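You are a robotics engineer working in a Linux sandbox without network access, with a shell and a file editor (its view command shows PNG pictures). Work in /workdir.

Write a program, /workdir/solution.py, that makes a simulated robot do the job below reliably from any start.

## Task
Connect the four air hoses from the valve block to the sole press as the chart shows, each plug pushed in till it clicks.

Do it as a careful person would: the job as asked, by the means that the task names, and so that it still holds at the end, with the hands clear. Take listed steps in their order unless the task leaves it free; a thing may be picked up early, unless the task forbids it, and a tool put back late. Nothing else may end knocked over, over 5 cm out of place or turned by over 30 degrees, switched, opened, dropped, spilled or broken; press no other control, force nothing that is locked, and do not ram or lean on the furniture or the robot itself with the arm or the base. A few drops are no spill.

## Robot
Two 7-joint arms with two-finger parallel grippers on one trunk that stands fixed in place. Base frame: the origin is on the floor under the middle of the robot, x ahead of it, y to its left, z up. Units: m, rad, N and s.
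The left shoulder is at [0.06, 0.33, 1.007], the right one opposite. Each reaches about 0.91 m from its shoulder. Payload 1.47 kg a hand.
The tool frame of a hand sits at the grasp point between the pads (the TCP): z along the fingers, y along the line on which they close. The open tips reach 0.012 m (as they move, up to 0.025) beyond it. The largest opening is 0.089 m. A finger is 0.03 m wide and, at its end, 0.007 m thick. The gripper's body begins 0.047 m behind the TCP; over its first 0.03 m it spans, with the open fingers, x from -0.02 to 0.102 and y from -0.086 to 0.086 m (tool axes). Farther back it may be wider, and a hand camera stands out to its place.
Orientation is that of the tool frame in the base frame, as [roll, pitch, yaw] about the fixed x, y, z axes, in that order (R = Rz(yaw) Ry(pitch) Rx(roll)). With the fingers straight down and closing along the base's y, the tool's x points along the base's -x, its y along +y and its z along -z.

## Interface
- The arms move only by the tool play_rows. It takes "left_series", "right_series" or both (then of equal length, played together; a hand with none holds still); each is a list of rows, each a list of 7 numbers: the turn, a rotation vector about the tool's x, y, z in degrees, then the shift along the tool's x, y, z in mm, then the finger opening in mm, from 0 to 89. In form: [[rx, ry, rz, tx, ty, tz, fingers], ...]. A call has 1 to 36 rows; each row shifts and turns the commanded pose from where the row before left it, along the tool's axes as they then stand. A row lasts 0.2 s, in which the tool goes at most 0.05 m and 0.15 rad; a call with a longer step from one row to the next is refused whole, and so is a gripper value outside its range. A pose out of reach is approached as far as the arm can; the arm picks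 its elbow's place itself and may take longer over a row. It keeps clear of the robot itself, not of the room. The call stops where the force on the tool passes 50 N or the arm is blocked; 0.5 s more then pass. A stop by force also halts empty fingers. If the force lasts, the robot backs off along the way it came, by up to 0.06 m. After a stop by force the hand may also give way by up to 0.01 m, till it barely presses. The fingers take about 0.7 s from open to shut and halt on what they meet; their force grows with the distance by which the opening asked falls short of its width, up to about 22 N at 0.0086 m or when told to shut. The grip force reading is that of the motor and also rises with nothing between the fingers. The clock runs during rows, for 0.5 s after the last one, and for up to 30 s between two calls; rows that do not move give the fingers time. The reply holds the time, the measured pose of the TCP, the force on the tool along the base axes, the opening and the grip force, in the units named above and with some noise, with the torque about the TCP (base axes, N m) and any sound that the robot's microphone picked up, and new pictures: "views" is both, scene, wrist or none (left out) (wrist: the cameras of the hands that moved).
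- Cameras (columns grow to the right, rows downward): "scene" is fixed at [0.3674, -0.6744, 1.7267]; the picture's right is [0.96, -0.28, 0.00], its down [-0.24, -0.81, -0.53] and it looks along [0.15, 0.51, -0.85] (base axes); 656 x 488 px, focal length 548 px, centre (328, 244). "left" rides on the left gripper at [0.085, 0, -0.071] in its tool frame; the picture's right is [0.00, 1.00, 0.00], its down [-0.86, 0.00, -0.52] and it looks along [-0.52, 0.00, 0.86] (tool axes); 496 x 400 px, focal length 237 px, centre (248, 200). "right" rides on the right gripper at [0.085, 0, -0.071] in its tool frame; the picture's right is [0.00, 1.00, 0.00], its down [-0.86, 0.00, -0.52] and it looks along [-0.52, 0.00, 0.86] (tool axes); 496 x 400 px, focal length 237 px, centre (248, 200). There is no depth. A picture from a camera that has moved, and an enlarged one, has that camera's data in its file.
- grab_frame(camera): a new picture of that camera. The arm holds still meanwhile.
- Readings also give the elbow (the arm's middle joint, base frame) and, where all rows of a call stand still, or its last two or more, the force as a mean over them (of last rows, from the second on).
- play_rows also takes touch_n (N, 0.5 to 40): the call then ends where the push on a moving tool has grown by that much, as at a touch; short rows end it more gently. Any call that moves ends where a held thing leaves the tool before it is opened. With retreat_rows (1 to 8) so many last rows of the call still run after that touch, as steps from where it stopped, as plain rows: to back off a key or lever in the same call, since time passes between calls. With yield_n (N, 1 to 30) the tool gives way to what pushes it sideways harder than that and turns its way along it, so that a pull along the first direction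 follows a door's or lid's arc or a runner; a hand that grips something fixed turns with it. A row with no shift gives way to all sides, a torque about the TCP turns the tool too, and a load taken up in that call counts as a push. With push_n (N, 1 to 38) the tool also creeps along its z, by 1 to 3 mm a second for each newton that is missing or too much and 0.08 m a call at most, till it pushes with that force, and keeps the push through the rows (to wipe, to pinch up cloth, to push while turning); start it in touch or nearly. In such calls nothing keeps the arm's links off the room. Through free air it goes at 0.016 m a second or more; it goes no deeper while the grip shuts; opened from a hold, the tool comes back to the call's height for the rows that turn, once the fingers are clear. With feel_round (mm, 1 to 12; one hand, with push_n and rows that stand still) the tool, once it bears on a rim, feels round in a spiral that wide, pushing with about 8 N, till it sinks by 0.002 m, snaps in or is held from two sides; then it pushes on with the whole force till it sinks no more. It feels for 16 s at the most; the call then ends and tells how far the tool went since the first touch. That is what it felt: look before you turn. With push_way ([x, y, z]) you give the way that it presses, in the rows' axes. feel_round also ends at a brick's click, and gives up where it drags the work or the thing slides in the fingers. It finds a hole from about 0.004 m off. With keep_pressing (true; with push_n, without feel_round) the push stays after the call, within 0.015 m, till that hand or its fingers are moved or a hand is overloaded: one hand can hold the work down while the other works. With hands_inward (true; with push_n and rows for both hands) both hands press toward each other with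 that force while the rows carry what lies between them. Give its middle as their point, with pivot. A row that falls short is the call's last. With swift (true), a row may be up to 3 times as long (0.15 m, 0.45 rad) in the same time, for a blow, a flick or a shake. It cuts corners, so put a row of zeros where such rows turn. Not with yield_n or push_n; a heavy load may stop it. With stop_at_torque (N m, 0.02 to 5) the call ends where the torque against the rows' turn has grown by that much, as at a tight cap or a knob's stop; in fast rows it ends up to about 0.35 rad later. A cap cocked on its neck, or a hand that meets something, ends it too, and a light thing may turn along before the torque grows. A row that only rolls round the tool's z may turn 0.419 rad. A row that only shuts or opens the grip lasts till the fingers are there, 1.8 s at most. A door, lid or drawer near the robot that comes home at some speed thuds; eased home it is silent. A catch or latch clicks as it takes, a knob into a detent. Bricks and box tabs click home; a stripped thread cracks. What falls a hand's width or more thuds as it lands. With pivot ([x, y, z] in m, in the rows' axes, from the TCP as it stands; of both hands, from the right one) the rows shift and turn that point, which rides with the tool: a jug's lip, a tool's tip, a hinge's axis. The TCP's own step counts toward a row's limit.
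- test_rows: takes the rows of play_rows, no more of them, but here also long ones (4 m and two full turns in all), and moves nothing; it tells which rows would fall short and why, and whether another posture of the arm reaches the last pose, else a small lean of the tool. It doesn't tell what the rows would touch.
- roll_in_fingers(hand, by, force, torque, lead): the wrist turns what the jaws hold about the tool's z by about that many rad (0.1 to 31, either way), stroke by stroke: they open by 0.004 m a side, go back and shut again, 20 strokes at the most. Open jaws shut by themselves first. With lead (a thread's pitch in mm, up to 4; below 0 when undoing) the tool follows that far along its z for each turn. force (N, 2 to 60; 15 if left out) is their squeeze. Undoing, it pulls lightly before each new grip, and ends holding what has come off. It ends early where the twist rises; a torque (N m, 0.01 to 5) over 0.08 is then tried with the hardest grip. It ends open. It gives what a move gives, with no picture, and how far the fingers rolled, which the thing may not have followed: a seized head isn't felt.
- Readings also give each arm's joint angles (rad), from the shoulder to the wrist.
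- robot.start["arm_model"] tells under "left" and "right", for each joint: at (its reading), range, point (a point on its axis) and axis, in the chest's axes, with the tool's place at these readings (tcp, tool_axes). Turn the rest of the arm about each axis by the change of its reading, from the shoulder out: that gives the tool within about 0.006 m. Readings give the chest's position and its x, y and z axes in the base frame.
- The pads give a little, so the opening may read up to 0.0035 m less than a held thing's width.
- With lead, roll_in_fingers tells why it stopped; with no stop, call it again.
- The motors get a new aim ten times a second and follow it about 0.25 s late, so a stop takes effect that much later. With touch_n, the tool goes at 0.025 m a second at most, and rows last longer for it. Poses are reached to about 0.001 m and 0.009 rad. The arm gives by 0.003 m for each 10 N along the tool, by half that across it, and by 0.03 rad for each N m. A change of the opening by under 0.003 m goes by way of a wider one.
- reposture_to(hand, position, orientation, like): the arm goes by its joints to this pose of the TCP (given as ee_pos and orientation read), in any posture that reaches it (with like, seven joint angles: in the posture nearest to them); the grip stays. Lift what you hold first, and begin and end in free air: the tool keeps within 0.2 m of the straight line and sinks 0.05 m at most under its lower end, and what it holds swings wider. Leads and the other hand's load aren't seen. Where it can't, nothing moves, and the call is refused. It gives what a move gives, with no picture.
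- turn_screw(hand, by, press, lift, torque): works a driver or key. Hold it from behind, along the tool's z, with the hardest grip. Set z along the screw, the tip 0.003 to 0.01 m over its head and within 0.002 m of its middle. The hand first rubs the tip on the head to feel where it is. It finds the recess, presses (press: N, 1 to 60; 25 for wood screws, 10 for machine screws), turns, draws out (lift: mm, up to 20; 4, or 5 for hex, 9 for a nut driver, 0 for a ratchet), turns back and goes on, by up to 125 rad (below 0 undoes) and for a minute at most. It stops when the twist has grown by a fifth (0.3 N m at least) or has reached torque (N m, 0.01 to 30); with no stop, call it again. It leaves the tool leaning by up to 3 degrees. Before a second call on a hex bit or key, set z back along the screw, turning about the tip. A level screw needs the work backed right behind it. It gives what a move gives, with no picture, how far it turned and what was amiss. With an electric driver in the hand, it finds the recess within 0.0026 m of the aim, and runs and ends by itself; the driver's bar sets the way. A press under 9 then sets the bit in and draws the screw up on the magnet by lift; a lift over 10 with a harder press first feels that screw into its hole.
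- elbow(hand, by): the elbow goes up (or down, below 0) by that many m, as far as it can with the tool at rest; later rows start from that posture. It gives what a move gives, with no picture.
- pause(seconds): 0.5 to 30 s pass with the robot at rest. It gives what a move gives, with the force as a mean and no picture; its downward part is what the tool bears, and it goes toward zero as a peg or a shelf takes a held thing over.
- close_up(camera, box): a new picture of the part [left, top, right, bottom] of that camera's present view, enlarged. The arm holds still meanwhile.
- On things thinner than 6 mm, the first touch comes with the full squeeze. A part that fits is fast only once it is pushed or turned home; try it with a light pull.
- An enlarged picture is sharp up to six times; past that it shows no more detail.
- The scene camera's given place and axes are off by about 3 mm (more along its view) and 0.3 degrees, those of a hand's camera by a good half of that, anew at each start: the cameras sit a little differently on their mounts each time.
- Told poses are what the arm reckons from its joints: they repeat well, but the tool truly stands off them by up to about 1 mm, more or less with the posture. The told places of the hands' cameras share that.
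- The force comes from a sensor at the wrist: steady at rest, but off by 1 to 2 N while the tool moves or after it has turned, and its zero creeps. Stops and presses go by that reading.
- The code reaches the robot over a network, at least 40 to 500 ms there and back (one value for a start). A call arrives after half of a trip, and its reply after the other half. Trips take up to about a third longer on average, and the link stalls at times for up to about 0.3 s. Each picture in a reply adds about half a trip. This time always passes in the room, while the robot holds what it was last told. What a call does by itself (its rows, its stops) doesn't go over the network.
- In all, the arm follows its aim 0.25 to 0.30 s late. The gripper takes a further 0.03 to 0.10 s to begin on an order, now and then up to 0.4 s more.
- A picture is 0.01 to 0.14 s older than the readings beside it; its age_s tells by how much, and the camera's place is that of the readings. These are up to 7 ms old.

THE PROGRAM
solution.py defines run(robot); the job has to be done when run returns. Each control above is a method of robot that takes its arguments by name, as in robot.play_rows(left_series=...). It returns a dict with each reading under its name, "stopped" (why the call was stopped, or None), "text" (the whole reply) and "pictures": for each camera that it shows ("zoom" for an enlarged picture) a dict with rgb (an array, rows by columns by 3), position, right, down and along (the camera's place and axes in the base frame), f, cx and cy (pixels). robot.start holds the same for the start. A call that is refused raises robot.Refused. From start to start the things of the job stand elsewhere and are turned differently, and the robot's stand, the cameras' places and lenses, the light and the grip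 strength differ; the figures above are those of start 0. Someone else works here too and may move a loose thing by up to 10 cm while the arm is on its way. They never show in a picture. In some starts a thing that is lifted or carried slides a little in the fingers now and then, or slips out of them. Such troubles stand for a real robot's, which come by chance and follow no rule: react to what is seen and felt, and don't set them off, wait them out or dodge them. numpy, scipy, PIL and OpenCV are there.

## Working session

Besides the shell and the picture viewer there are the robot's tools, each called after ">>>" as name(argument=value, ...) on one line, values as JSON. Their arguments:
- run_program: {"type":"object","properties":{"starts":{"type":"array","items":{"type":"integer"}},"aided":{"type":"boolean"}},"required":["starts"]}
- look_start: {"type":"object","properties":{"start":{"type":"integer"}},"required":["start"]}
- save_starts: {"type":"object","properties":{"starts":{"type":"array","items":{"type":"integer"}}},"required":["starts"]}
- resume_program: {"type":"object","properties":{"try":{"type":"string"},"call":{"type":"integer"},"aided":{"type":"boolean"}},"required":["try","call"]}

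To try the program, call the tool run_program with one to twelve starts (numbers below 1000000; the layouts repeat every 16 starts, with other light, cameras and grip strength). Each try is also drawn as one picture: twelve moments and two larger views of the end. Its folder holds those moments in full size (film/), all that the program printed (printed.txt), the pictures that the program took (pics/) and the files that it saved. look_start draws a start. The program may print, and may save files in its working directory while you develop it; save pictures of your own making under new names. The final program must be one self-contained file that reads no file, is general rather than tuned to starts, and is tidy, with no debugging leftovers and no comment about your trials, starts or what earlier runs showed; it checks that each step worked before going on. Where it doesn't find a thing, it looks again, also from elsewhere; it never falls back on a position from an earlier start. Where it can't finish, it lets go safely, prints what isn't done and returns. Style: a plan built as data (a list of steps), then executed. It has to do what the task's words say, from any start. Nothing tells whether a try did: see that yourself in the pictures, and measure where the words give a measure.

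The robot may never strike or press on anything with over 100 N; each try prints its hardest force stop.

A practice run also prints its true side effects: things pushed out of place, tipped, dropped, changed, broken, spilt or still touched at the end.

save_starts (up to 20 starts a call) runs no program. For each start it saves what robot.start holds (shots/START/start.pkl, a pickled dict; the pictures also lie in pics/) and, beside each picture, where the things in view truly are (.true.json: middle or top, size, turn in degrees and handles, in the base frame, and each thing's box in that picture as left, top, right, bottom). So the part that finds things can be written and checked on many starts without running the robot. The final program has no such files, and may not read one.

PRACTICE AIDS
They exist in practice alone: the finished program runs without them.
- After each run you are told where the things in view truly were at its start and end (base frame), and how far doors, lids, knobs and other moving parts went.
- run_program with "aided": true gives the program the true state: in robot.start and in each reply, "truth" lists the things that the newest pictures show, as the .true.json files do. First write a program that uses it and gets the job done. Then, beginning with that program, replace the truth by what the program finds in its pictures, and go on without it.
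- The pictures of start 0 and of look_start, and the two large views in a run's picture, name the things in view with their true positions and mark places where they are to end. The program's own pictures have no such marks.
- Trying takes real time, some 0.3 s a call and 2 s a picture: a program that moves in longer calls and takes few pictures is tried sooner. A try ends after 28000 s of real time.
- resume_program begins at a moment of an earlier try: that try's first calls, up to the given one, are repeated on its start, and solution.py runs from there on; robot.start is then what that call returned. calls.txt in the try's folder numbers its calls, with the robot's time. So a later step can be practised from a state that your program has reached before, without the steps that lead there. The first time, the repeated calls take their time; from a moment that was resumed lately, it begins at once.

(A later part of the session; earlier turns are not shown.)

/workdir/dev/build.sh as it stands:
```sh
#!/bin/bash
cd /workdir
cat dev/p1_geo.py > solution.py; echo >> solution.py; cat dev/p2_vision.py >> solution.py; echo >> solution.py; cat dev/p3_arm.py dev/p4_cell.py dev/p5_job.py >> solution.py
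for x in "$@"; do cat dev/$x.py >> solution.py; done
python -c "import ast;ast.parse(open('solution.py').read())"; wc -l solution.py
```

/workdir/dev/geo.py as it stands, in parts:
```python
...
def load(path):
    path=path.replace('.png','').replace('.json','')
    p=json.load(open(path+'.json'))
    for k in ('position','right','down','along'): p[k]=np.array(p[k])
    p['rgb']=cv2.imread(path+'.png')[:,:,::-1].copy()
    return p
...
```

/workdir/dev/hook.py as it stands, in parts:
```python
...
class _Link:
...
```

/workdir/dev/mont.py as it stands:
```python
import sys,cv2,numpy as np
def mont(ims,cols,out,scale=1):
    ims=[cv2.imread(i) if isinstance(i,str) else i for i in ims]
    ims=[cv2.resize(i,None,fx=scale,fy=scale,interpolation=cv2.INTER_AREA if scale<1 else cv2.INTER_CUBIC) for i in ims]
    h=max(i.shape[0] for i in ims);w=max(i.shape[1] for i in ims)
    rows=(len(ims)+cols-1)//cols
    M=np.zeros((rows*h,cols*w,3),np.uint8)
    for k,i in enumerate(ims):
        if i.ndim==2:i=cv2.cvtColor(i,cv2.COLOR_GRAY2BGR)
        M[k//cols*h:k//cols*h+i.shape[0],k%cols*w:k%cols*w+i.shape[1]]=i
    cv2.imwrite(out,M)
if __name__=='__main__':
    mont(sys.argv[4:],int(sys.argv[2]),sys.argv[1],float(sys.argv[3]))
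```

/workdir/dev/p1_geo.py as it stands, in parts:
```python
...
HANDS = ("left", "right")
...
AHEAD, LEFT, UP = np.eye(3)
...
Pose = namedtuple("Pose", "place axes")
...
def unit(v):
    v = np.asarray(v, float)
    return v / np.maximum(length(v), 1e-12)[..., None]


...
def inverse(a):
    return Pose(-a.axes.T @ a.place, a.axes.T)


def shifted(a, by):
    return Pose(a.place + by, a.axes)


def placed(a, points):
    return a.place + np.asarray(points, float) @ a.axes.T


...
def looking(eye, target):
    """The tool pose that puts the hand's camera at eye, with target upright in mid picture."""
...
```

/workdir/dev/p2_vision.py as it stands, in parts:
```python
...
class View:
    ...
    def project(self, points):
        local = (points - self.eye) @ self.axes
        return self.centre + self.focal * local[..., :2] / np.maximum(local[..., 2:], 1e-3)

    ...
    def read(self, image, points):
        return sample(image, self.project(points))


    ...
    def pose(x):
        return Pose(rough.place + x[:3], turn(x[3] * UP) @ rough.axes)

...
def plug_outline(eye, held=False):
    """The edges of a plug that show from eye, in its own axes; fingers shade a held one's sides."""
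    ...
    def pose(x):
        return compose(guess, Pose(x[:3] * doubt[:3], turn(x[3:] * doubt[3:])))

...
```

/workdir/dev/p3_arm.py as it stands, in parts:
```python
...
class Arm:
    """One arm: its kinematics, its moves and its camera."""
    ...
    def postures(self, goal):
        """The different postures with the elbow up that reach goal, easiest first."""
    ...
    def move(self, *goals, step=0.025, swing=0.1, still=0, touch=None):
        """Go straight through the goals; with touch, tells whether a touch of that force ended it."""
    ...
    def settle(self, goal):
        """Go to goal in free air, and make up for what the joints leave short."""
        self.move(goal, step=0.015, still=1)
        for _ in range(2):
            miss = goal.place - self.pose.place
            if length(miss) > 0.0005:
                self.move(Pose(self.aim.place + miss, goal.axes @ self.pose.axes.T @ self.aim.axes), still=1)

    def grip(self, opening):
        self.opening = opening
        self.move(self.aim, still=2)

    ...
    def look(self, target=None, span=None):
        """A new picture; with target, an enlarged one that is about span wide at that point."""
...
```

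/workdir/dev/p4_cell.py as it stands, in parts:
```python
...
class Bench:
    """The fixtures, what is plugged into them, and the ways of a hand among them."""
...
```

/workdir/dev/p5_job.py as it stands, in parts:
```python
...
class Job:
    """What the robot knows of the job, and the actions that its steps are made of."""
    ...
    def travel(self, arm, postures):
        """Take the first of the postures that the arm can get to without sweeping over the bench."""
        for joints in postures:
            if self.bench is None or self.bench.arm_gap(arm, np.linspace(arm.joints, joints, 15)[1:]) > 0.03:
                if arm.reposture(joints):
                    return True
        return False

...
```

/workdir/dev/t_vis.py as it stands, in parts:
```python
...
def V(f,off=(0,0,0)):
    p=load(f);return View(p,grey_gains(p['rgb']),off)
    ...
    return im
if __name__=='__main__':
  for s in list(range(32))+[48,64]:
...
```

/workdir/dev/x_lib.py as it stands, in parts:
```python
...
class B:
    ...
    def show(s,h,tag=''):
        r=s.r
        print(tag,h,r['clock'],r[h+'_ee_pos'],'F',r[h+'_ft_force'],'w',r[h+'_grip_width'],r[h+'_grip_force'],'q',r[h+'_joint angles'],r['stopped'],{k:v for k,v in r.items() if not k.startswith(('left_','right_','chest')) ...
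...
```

View /workdir/runs/012_start0/film.png

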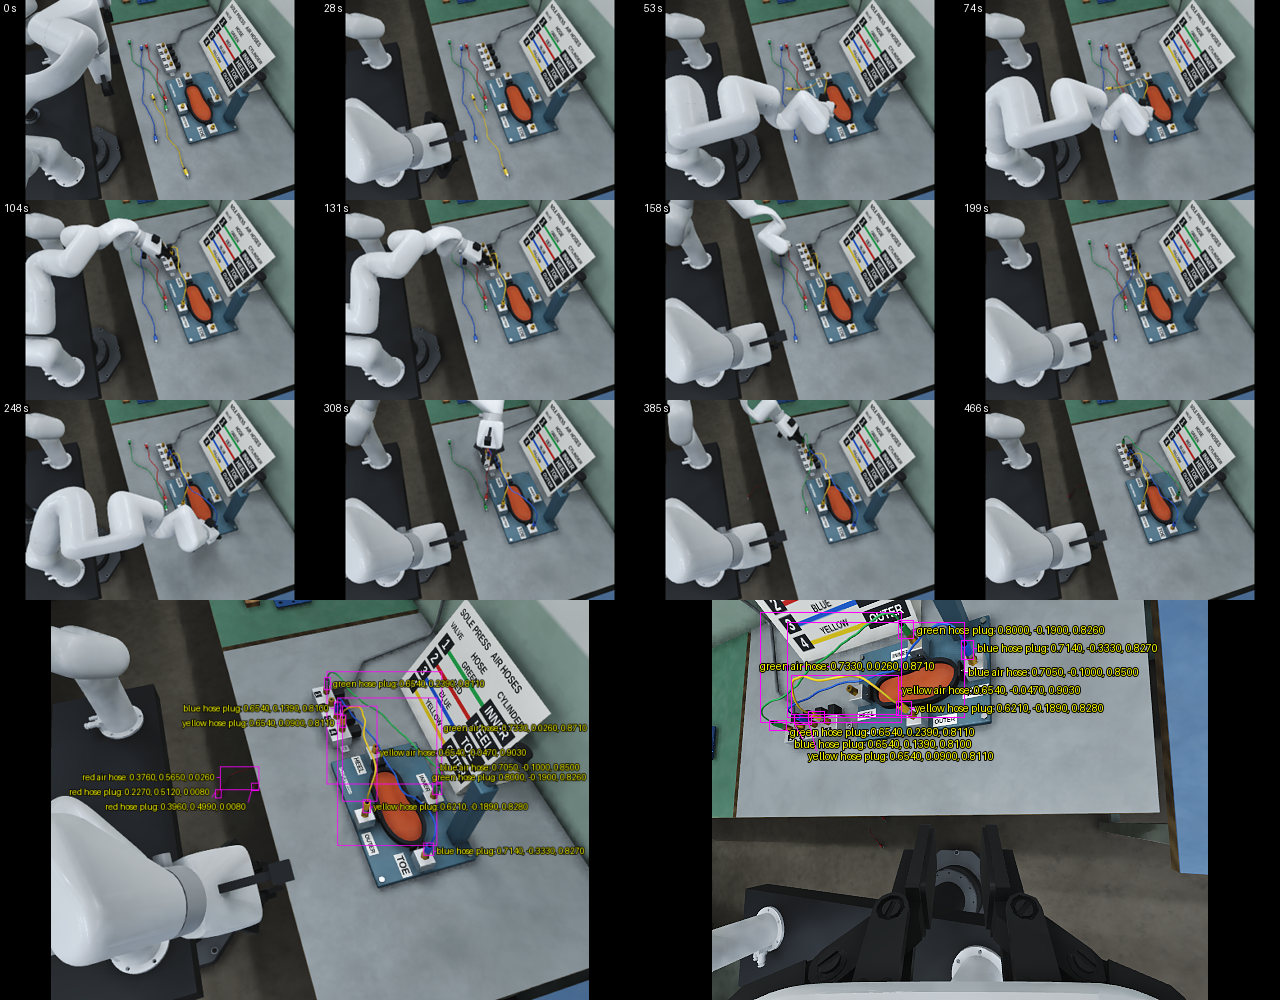

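```bash
cd /workdir; cat > dev/show.py <<'E'
"""show.py RUN [from [to]] [cols=4] : montage of the run's pictures with fits"""
import sys,glob,pickle,os
sys.path.insert(0,'/workdir/dev')
from t_vis import *
run=glob.glob('/workdir/runs/%s*'%sys.argv[1])[0]
opt=dict(a.split('=') for a in sys.argv[2:] if '=' in a);sel=[a for a in sys.argv[2:] if '=' not in a]
want=set()
for a in sel:
    lo,_,hi=a.partition('-');want|=set(range(int(lo),int(hi or lo)+1))
log=[p for p in glob.glob(run+'/**/log.pkl',recursive=True)];log=pickle.load(open(log[0],'rb')) if log else []
ims=[]
for f in sorted(glob.glob(run+'/pics/*.png'),key=lambda f:int(os.path.basename(f).split('_')[0])):
    n=int(os.path.basename(f).split('_')[0])
    if want and n not in want or 'scene' in f: continue
    v=V(f);im=(255*np.clip(cv2.imread(f)/255.,0,1)**float(opt.get('g',.75))).astype(np.uint8)
    for e in log:
        if e[0] in('plug','socket') and e[1]==n and e[3] is not None and opt.get('fit','1')=='1':
            v.eye,v.axes=e[4],e[5];p=Pose(*e[3]);E=(socket_outline if e[0]=='socket' else lambda x:plug_outline(x,bool(e[8].get('held'))))(placed(inverse(p),v.eye))
            for (u,w),t in zip(v.project(placed(p,E.points)),E.tinted): cv2.circle(im,(int(round(u)),int(round(w))),1,(255,0,255) if t else (255,255,0),-1)
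    cv2.putText(im,str(n),(4,22),0,.8,(0,0,0),4);cv2.putText(im,str(n),(4,22),0,.8,(0,255,255),2)
    ims.append(cv2.resize(im,(496,400)))
c=int(opt.get('cols',4));ims+=[ims[0]*0]*(-len(ims)%c)
m=np.vstack([np.hstack(ims[i:i+c]) for i in range(0,len(ims),c)]);s=float(opt.get('s',.8))
cv2.imwrite('/tmp/m.png',cv2.resize(m,None,fx=s,fy=s,interpolation=cv2.INTER_AREA))
E
ls runs/012_start0; python dev/show.py 012 1-78 231 233 247 cols=5 s=.7
```

```text
calls.txt
film
film.png
log.pkl
pics
printed.txt
solution.py
```

View /tmp/m.png

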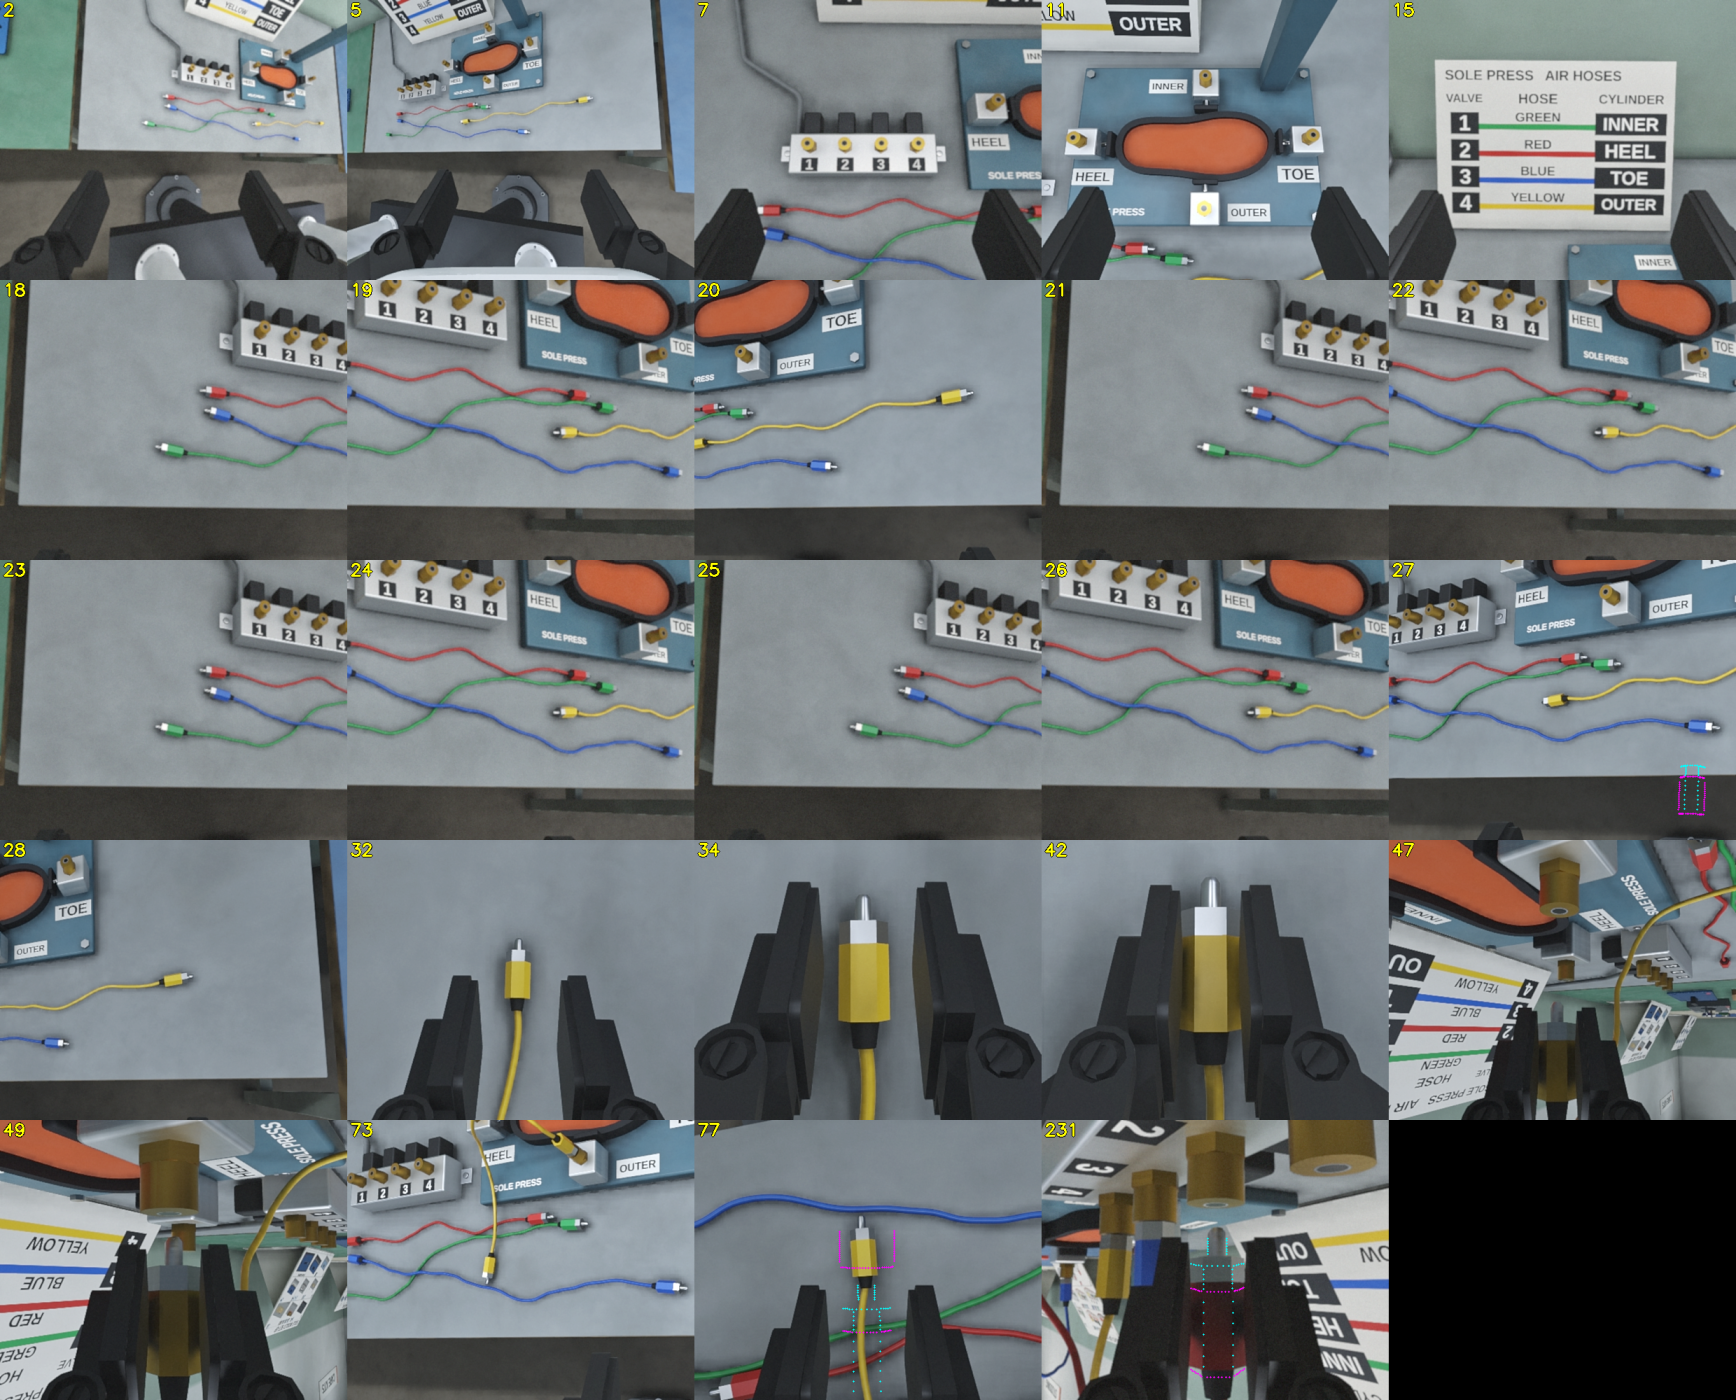

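```bash
cd /workdir; head -8 runs/012_start0/calls.txt; tail -3 runs/012_start0/calls.txt; python - <<'E'
s=open('dev/show.py').read()
s=s.replace('''for f in sorted(glob.glob(run+'/pics/*.png'),key=lambda f:int(os.path.basename(f).split('_')[0])):
    n=int(os.path.basename(f).split('_')[0])
''','''for n,f in pics(run).items():
''')
open('dev/show.py','w').write(s)
s=open('dev/t_vis.py').read()
s=s.replace("if __name__","""def pics(run):
    import os
    run=run if os.path.isdir(run) else glob.glob('/workdir/runs/%s*'%run)[0]
    fs=[f for f in sorted(glob.glob(run+'/pics/*.png'),key=lambda f:int(os.path.basename(f).split('_')[0])) if not os.path.basename(f).startswith('000')]
    ns=[int(l.split()[0]) for l in open(run+'/calls.txt') if 'grab_frame' in l or 'close_up' in l]
    if len(fs)!=len(ns): print('mismatch',len(fs),len(ns))
    return dict(zip(ns,fs))
if __name__""",1)
open('dev/t_vis.py','w').write(s)
E
python dev/show.py 012 35 39 41 71 75 77 121 160 216 219 221 227 231 233 246 247 286 298 302 304 cols=4 s=.9; sed -n '/#233 t=330 line_up/,/#243/p' runs/012_start0/printed.txt
```

```text
1 2.8 s reposture_to
2 2.9 s grab_frame
3 6.2 s reposture_to
4 6.3 s grab_frame
5 9.8 s reposture_to
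6 10.0 s close_up
7 13.2 s reposture_to
8 15.8 s reposture_to
324 459.0 s play_rows
325 461.2 s play_rows
326 465.6 s reposture_to
  #233 t=330 line_up -> [[ 0.7071 -0.0183  0.8129], P([-0.0141  0.0003  0.0158] z=[ 0.818 -0.004  0.575])]
      aim-pose [ 0.2  0.1 -0.5] pos [ 0.6871 -0.0259  0.8414] F [2.3 0.3 0.7] w 0.0161 21.9
      aim-pose [ 0.4  0.1 -0.2] pos [ 0.6871 -0.0257  0.8406] F [2.5 0.4 0.6] w 0.0161 22.0
      aim-pose [ 0.4  0.1 -0.3] pos [ 0.6871 -0.0257  0.8407] F [2.43 0.3  0.63] w 0.0161 22.1
      aim-pose [ 0.7  0.3 -3. ] pos [ 0.6868 -0.0259  0.8384] F [0.91 1.4  4.39] w 0.0161 22.0
      aim-pose [-0.1  0.8 -4.4] pos [ 0.6868 -0.0259  0.8383] F [2.23 1.15 5.21] w 0.0161 22.3
      aim-pose [-0.5  1.2 -5.8] pos [ 0.6867 -0.0258  0.8382] F [1.43 0.77 6.7 ] w 0.0161 22.0
      aim-pose [ 0.2  0.8 -2.4] pos [ 0.6866 -0.0257  0.8384] F [ 3.09 -0.18  3.42] w 0.0161 22.0
      aim-pose [ 0.9  0.3 -0.8] pos [ 0.6865 -0.0256  0.8385] F [ 2.37 -0.2   2.46] w 0.0161 21.8
      aim-pose [ 0.   0.1 -0.3] pos [ 0.6876 -0.0257  0.8391] F [2.59 0.46 0.75] w 0.0161 21.8
  #242 t=342 push -> [False, 0.0093]
   #243 grip left 0.024 [ 0.6876 -0.0257  0.8391] w 0.0236 0.0 q [ 1.09  0.89 -0.58  1.51 -0.87  0.55 -1.3 ]
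```

View /tmp/m.png

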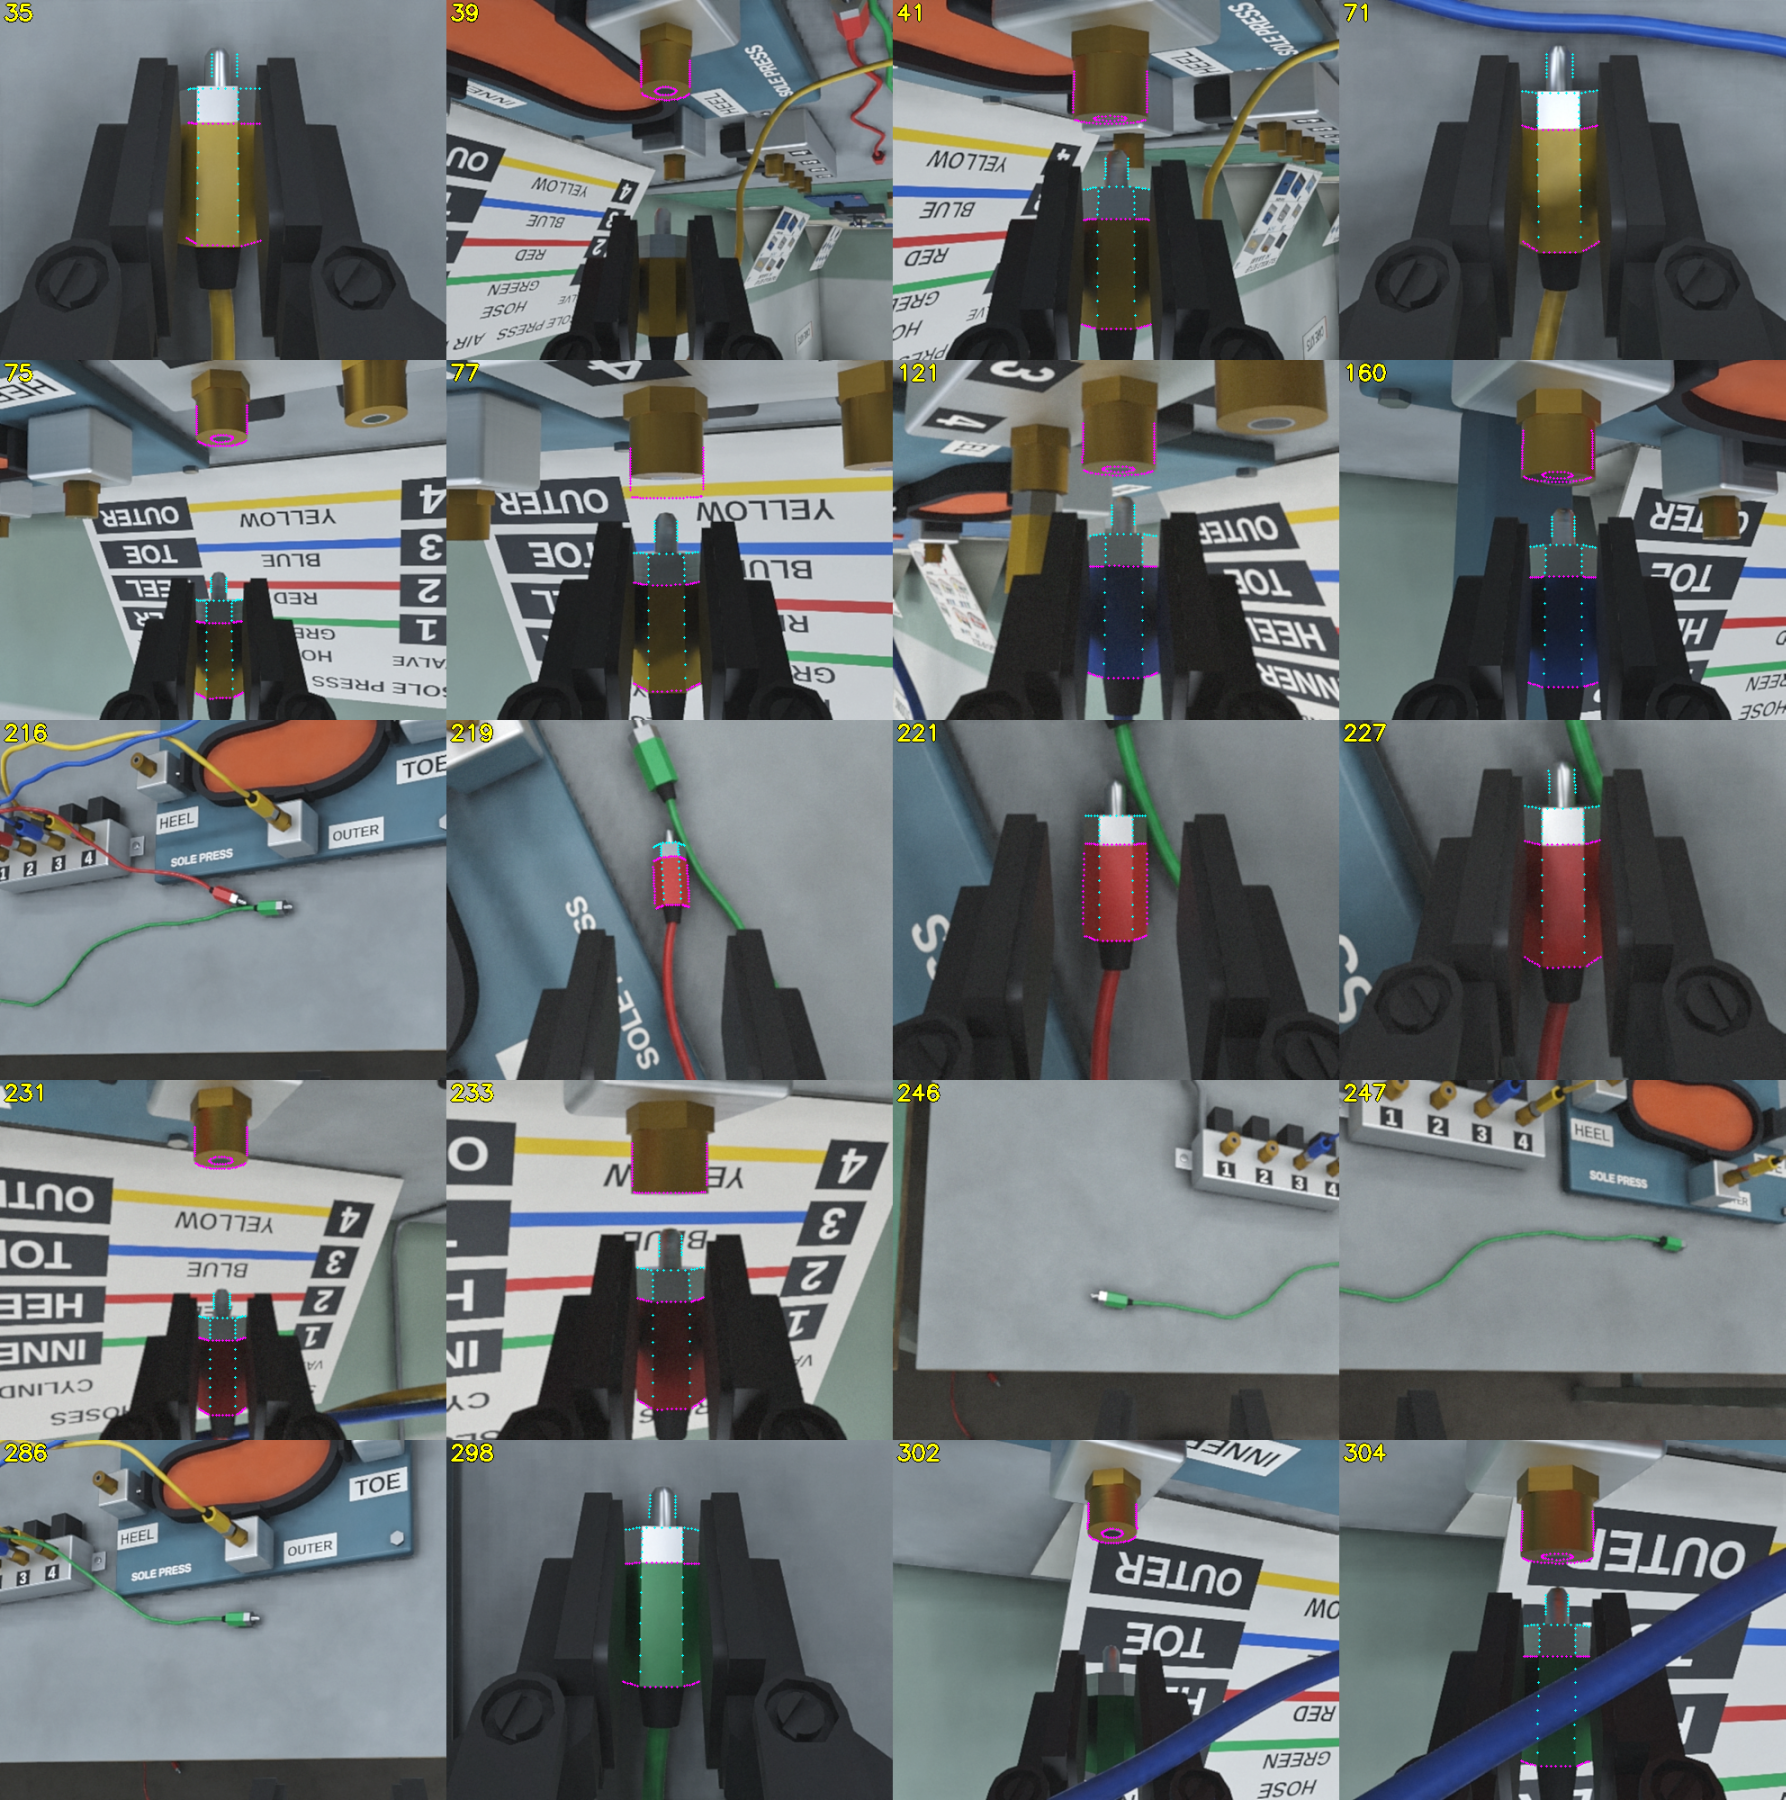

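```bash
cd /workdir; cat > dev/e1.py <<'E'

def run(robot):
    s0=pickle.loads(S0)
    robot=_Link(robot); robot.start=dict(robot.start,arm_model=s0['arm_model'],pictures={h:dict(rgb=np.full((400,496,3),128),f=237,cx=248,cy=200) for h in HANDS})
    arm=Arm(robot,'left');arm.opening=0
    base=Pose(np.array([.6388,.2538,.819]),arm.pose.axes);h=unit([-1,1,0]);k=np.cross(UP,h)
    for d,o in [(h,x) for x in(0,1,-1,1.5,-1.5,2,-2,2.5,-2.5,3,-3)]+[(k,x) for x in(1,-1,2,-2,3,-3)]:
        arm.settle(shifted(base,.012*UP+d*o/1000));arm.move(arm.aim,still=2);free=arm.force
        e=(arm.pose.place-base.place)*1000;print('offset h %.1f k %.1f'%(e@h,e@k))
        by=-.004*UP
        for i in range(4):
            arm.move(shifted(arm.aim,by),step=.0025,still=2);load=arm.force-free;e=(arm.pose.place-base.place)*1000
            print('     short %.1f h %.1f k %.1f  load h %.1f k %.1f z %.1f'%(e[2],e@h,e@k,load@h,load@k,load[2]))
            if e[2]<7 or load[2]>5.5: break
            by=np.r_[np.clip(0.00035*load[:2],-.001,.001),-.001]
        arm.move(shifted(arm.aim,(base.place[2]+.013-arm.aim.place[2])*UP),step=.004)
        if o in(-2,-3): print([(t['centre'],t['tilt']) for t in robot.grab_frame(camera='scene')['truth'] if t['name']=='green hose plug'])
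E
python - <<'E'
import pickle
s=pickle.load(open('/workdir/shots/0/start.pkl','rb'))
open('/workdir/dev/s0.py','w').write('\nS0=%r\n'%pickle.dumps(dict(arm_model=s['arm_model'])))
E
bash dev/build.sh hook s0 e1
```

```text
1250 solution.py
```

>>> resume_program(try="004_start0", call=32, aided=true)

```text
start 0: the program ran to its end; ended at 201 s after 140 calls; force stops 0; side effects: press green hose a is still touched; picture: runs/013_start0/film.png
truly, at the start (base frame, m): green air hose middle [0.513, 0.108, 0.743]; green hose plug middle [0.475, 0.364, 0.747], turned -6.0 degrees; green hose plug middle [0.55, -0.151, 0.747], turned -8.0 degrees; red air hose middle [0.566, 0.103, 0.743]; red hose plug middle [0.566, 0.3, 0.747], turned -139.0 degrees; red hose plug middle [0.565, -0.095, 0.747], turned -127.0 degrees; blue air hose middle [0.48, 0.001, 0.743]; blue hose plug middle [0.534, 0.293, 0.747], turned 176.0 degrees; blue hose plug middle [0.456, -0.293, 0.747], turned 148.0 degrees; yellow air hose middle [0.523, -0.271, 0.743]; yellow hose plug middle [0.506, -0.064, 0.747], turned -132.0 degrees; yellow hose plug middle [0.539, -0.479, 0.747], turned -146.0 degrees
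truly, at the end (base frame, m): green air hose middle [0.563, 0.085, 0.8]; green hose plug middle [0.656, 0.241, 0.824], turned -48.0 degrees; green hose plug middle [0.533, -0.151, 0.747], turned -172.0 degrees; red air hose middle [0.566, 0.103, 0.743]; red hose plug middle [0.566, 0.3, 0.747], turned -139.0 degrees; red hose plug middle [0.565, -0.095, 0.747], turned -127.0 degrees; blue air hose middle [0.51, -0.004, 0.744]; blue hose plug middle [0.536, 0.286, 0.747], turned -175.0 degrees; blue hose plug middle [0.456, -0.293, 0.747], turned 178.0 degrees; yellow air hose middle [0.523, -0.271, 0.743]; yellow hose plug middle [0.506, -0.064, 0.747], turned -158.0 degrees; yellow hose plug middle [0.539, -0.479, 0.747], turned -146.0 degrees; hose chart middle [0.979, 0.032, 0.873], turned -91.0 degrees
 load h 0.4 k 0.5 z 2.1
     short 8.9 h -1.8 k -0.3  load h 0.9 k 0.7 z 4.4
     short 8.8 h -1.8 k -0.3  load h 1.9 k 0.6 z 6.2
[([0.655, 0.238, 0.823], 1), ([0.533, -0.151, 0.747], 90)]
offset h 2.5 k 0.1
     short 8.7 h 2.4 k 0.1  load h -0.4 k -0.2 z 0.9
     short 8.4 h 2.2 k 0.1  load h -0.5 k -0.1 z 2.4
     short 7.4 h 2.1 k -0.2  load h -0.6 k -0.2 z 3.3
     short 6.9 h 2.1 k -0.4  load h 0.3 k 0.5 z 4.3
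offset h -2.1 k -0.2
     short 9.3 h -1.8 k 0.0  load h -0.1 k -0.2 z 2.0
     short 9.2 h -1.8 k -0.1  load h 0.5 k 0.3 z 4.4
     short 9.1 h -1.8 k -0.1  load h 1.4 k 0.8 z 5.9
offset h 2.6 k 0.1
     short 8.6 h 2.7 k -0.3  load h 0.2 k 0.3 z 1.6
     short 8.1 h 2.8 k -0.4  load h -0.2 k 0.2 z 2.6
     short 7.2 h 2.9 k -0.4  load h 0.1 k 0.4 z 3.7
     short 6.8 h 2.9 k -0.4  load h 0.3 k 0.7 z 4.5
offset h -2.5 k 0.0
     short 9.1 h -2.5 k -0.4  load h 0.1 k 0.0 z 1.9
     short 8.9 h -2.5 k -0.4  load h 0.7 k 0.5 z 4.5
     short 8.8 h -2.5 k -0.4  load h 1.4 k 1.1 z 6.1
[([0.656, 0.237, 0.823], 4), ([0.533, -0.151, 0.747], 90)]
offset h 0.4 k 1.2
     short 9.3 h 0.4 k 1.0  load h 0.2 k 0.0 z 1.4
     short 9.1 h 0.5 k 0.9  load h 0.9 k 0.3 z 4.1
     short 9.0 h 0.5 k 0.9  load h 1.0 k 0.3 z 4.2
     short 8.9 h 0.6 k 0.7  load h 1.6 k 0.9 z 5.9
offset h 0.1 k -0.6
     short 8.4 h 0.2 k -0.6  load h 0.8 k 0.4 z 2.3
     short 8.2 h 0.4 k -0.6  load h 1.1 k 0.7 z 4.3
     short 6.7 h 0.8 k 0.0  load h 0.2 k 0.3 z 3.8
offset h 0.0 k 1.8
     short 8.5 h -0.1 k 1.5  load h 0.1 k -0.5 z 1.7
     short 7.7 h 0.2 k 0.5  load h -0.0 k -1.5 z 2.9
     short 7.2 h 0.1 k 0.4  load h 0.9 k -1.0 z 3.6
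     short 6.8 h 0.3 k 0.4  load h 1.0 k -0.8 z 4.2
offset h 0.1 k -1.8
     short 8.6 h 0.5 k -1.6  load h 0.0 k 0.2 z 0.8
     short 8.3 h 0.5 k -1.5  load h 0.1 k 0.6 z 2.3
     short 7.5 h -0.1 k -0.5  load h 0.1 k 1.9 z 3.5
     short 7.1 h -0.1 k -0.5  load h 0.1 k 1.9 z 4.0
[([0.655, 0.24, 0.824], 2), ([0.533, -0.151, 0.747], 90)]
offset h -0.6 k 3.0
     short 9.2 h -0.8 k 2.5  load h 0.8 k 0.3 z 3.0
     short 9.1 h -0.7 k 2.5  load h -0.6 k -0.2 z 3.2
     short 9.0 h -0.6 k 2.5  load h 0.0 k 0.2 z 4.7
     short 8.9 h -0.6 k 2.3  load h 0.7 k 0.5 z 6.4
offset h 0.2 k -2.8
     short 9.0 h 0.6 k -2.3  load h 0.0 k 0.1 z 0.5
     short 8.8 h 0.6 k -2.3  load h 0.2 k 0.4 z 2.3
     short 8.1 h 0.4 k -2.1  load h 0.3 k 1.2 z 4.0
     short 7.0 h 0.0 k -0.8  load h -0.0 k 2.3 z 4.3
[([0.656, 0.242, 0.824], 2), ([0.533, -0.151, 0.747], 90)]
```

```bash
cd /workdir; cat $(ls -d runs/* | tail -1)/printed.txt
```

```text
offset h 0.6 k 0.1
     short 8.3 h 0.6 k -0.1  load h 0.5 k 0.3 z 1.6
     short 8.0 h 0.7 k 0.0  load h -0.0 k 0.0 z 2.4
     short 7.1 h 0.6 k 0.1  load h 0.3 k 0.4 z 3.9
     short 7.1 h 0.6 k 0.1  load h 0.3 k 0.4 z 4.3
offset h 0.4 k 0.1
     short 8.4 h 0.8 k 0.3  load h 0.6 k 0.1 z 1.7
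     short 8.0 h 0.9 k 0.2  load h 0.1 k -0.1 z 2.3
     short 7.3 h 0.7 k 0.0  load h 0.3 k 0.1 z 3.4
     short 7.2 h 0.8 k 0.1  load h -1.0 k -0.6 z 3.5
offset h -0.8 k -0.4
     short 8.7 h -0.6 k -0.1  load h 0.8 k 0.4 z 1.8
     short 7.9 h -0.5 k 0.1  load h 0.7 k 0.6 z 2.5
     short 7.4 h -0.5 k -0.1  load h 0.7 k 0.5 z 3.4
     short 7.2 h -0.5 k -0.1  load h 0.8 k 0.6 z 4.1
offset h 1.7 k -0.1
     short 8.4 h 0.8 k -0.3  load h -0.6 k 0.0 z 1.4
     short 7.7 h 0.8 k -0.1  load h -0.6 k 0.1 z 2.4
     short 7.1 h 1.0 k -0.3  load h 0.1 k 0.5 z 3.5
     short 6.8 h 1.0 k -0.3  load h 0.3 k 0.8 z 4.3
offset h -1.8 k 0.1
     short 9.1 h -1.4 k 0.1  load h 0.6 k 0.5 z 0.8
     short 8.9 h -1.3 k 0.1  load h 1.2 k 1.0 z 3.6
     short 8.8 h -1.3 k 0.1  load h 1.2 k 0.8 z 3.6
     short 7.5 h -0.4 k -0.1  load h 0.6 k 0.0 z 3.0
offset h 1.8 k -0.6
     short 8.4 h 1.8 k -0.6  load h -0.7 k 0.1 z 1.7
     short 8.1 h 1.1 k -0.6  load h -1.0 k 0.2 z 3.5
     short 7.2 h 0.9 k -0.5  load h -0.8 k 0.3 z 3.4
     short 6.8 h 0.8 k -0.6  load h 0.0 k 0.5 z 4.2
offset h -2.1 k -0.3
     short 9.1 h -1.9 k -0.2  load h 0.4 k 0.5 z 2.1
     short 8.9 h -1.8 k -0.3  load h 0.9 k 0.7 z 4.4
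     short 8.8 h -1.8 k -0.3  load h 1.9 k 0.6 z 6.2
[([0.655, 0.238, 0.823], 1), ([0.533, -0.151, 0.747], 90)]
offset h 2.5 k 0.1
     short 8.7 h 2.4 k 0.1  load h -0.4 k -0.2 z 0.9
     short 8.4 h 2.2 k 0.1  load h -0.5 k -0.1 z 2.4
     short 7.4 h 2.1 k -0.2  load h -0.6 k -0.2 z 3.3
     short 6.9 h 2.1 k -0.4  load h 0.3 k 0.5 z 4.3
offset h -2.1 k -0.2
     short 9.3 h -1.8 k 0.0  load h -0.1 k -0.2 z 2.0
     short 9.2 h -1.8 k -0.1  load h 0.5 k 0.3 z 4.4
     short 9.1 h -1.8 k -0.1  load h 1.4 k 0.8 z 5.9
offset h 2.6 k 0.1
     short 8.6 h 2.7 k -0.3  load h 0.2 k 0.3 z 1.6
     short 8.1 h 2.8 k -0.4  load h -0.2 k 0.2 z 2.6
     short 7.2 h 2.9 k -0.4  load h 0.1 k 0.4 z 3.7
     short 6.8 h 2.9 k -0.4  load h 0.3 k 0.7 z 4.5
offset h -2.5 k 0.0
     short 9.1 h -2.5 k -0.4  load h 0.1 k 0.0 z 1.9
     short 8.9 h -2.5 k -0.4  load h 0.7 k 0.5 z 4.5
     short 8.8 h -2.5 k -0.4  load h 1.4 k 1.1 z 6.1
[([0.656, 0.237, 0.823], 4), ([0.533, -0.151, 0.747], 90)]
offset h 0.4 k 1.2
     short 9.3 h 0.4 k 1.0  load h 0.2 k 0.0 z 1.4
     short 9.1 h 0.5 k 0.9  load h 0.9 k 0.3 z 4.1
     short 9.0 h 0.5 k 0.9  load h 1.0 k 0.3 z 4.2
     short 8.9 h 0.6 k 0.7  load h 1.6 k 0.9 z 5.9
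offset h 0.1 k -0.6
     short 8.4 h 0.2 k -0.6  load h 0.8 k 0.4 z 2.3
     short 8.2 h 0.4 k -0.6  load h 1.1 k 0.7 z 4.3
     short 6.7 h 0.8 k 0.0  load h 0.2 k 0.3 z 3.8
offset h 0.0 k 1.8
     short 8.5 h -0.1 k 1.5  load h 0.1 k -0.5 z 1.7
     short 7.7 h 0.2 k 0.5  load h -0.0 k -1.5 z 2.9
     short 7.2 h 0.1 k 0.4  load h 0.9 k -1.0 z 3.6
     short 6.8 h 0.3 k 0.4  load h 1.0 k -0.8 z 4.2
offset h 0.1 k -1.8
     short 8.6 h 0.5 k -1.6  load h 0.0 k 0.2 z 0.8
     short 8.3 h 0.5 k -1.5  load h 0.1 k 0.6 z 2.3
     short 7.5 h -0.1 k -0.5  load h 0.1 k 1.9 z 3.5
     short 7.1 h -0.1 k -0.5  load h 0.1 k 1.9 z 4.0
[([0.655, 0.24, 0.824], 2), ([0.533, -0.151, 0.747], 90)]
offset h -0.6 k 3.0
     short 9.2 h -0.8 k 2.5  load h 0.8 k 0.3 z 3.0
     short 9.1 h -0.7 k 2.5  load h -0.6 k -0.2 z 3.2
     short 9.0 h -0.6 k 2.5  load h 0.0 k 0.2 z 4.7
     short 8.9 h -0.6 k 2.3  load h 0.7 k 0.5 z 6.4
offset h 0.2 k -2.8
     short 9.0 h 0.6 k -2.3  load h 0.0 k 0.1 z 0.5
     short 8.8 h 0.6 k -2.3  load h 0.2 k 0.4 z 2.3
     short 8.1 h 0.4 k -2.1  load h 0.3 k 1.2 z 4.0
     short 7.0 h 0.0 k -0.8  load h -0.0 k 2.3 z 4.3
[([0.656, 0.242, 0.824], 2), ([0.533, -0.151, 0.747], 90)]
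```

```bash
cd /workdir; ls runs/012_start0/film; cat > dev/e2.py <<'E'

def run(robot):
    s0=pickle.loads(S0)
    robot=_Link(robot); robot.start=dict(robot.start,arm_model=s0['arm_model'],pictures={h:dict(rgb=np.full((400,496,3),128),f=237,cx=248,cy=200) for h in HANDS})
    job=Job(robot);job.bench=Bench(Pose(np.array([.654,.164,.74]),np.eye(3)),Pose(np.array([.71,-.19,.74]),np.eye(3)))
    arm,other=job.arms;arm.opening=0
    T=np.array([.67,0,.87])
    job.travel(other,other.postures(looking(np.array([.60,-.33,1.08]),T)))
    def see(): other.look(T,.4);arm.look();print(arm.force)
    see();arm.grip(.024);see()
    back=shifted(arm.aim,-0.06*arm.aim.axes[:,2]);arm.move(back);see()
    arm.move(shifted(arm.aim,np.array([-.05,.03,.14])));see()
E
bash dev/build.sh hook s0 e2
```

```text
00_0s.png
01_28s.png
02_53s.png
03_74s.png
04_104s.png
05_131s.png
06_158s.png
07_199s.png
08_248s.png
09_308s.png
10_385s.png
11_466s.png
1245 solution.py
```

>>> resume_program(try="012_start0", call=242)

```text
start 0: the program ran to its end; ended at 351 s after 12 calls; force stops 0; side effects: press red hose is still touched; picture: runs/014_start0/film.png
truly, at the start (base frame, m): green air hose middle [0.513, 0.108, 0.743]; green hose plug middle [0.475, 0.364, 0.747], turned -6.0 degrees; green hose plug middle [0.55, -0.151, 0.747], turned -8.0 degrees; red air hose middle [0.566, 0.103, 0.743]; red hose plug middle [0.566, 0.3, 0.747], turned -139.0 degrees; red hose plug middle [0.565, -0.095, 0.747], turned -127.0 degrees; blue air hose middle [0.48, 0.001, 0.743]; blue hose plug middle [0.534, 0.293, 0.747], turned 176.0 degrees; blue hose plug middle [0.456, -0.293, 0.747], turned 148.0 degrees; yellow air hose middle [0.523, -0.271, 0.743];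 yellow hose plug middle [0.506, -0.064, 0.747], turned -132.0 degrees; yellow hose plug middle [0.539, -0.479, 0.747], turned -146.0 degrees
truly, at the end (base frame, m): green air hose middle [0.513, 0.108, 0.743]; green hose plug middle [0.55, -0.151, 0.747], turned -11.0 degrees; red air hose middle [0.61, 0.071, 0.953]; red hose plug middle [0.653, 0.187, 0.811], turned -61.0 degrees; red hose plug middle [0.57, -0.044, 0.952], turned -85.0 degrees; blue air hose middle [0.678, -0.101, 0.904]; blue hose plug middle [0.654, 0.139, 0.81], turned -60.0 degrees; blue hose plug middle [0.714, -0.333, 0.827], turned -150.0 degrees; yellow air hose middle [0.663, -0.047, 0.898]; yellow hose plug middle [0.654, 0.09, 0.811], turned -81.0 degrees; yellow hose plug middle [0.621, -0.189, 0.828], turned -120.0 degrees; hose chart middle [0.979, 0.032, 0.873], turned -91.0 degrees
[2.59 0.46 0.75]
   #4 grip left 0.024 [ 0.6875 -0.0259  0.8393] w 0.0236 0.0 q [ 1.09  0.89 -0.58  1.51 -0.87  0.55 -1.3 ]
[2.55 0.52 0.94]
[2.5 1.1 0.6]
[ 3.2  2.2 -1.5]
```

```bash
cd /workdir; r=$(ls -d runs/* | tail -1); ls $r/pics | grep png; python dev/mont.py /tmp/m.png 4 0.95 $(ls $r/pics/*.png | grep -v /000_ | tail -8)
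```

```text
281_zoom.png
282_left.png
285_zoom.png
286_left.png
288_zoom.png
289_left.png
291_zoom.png
292_left.png
```

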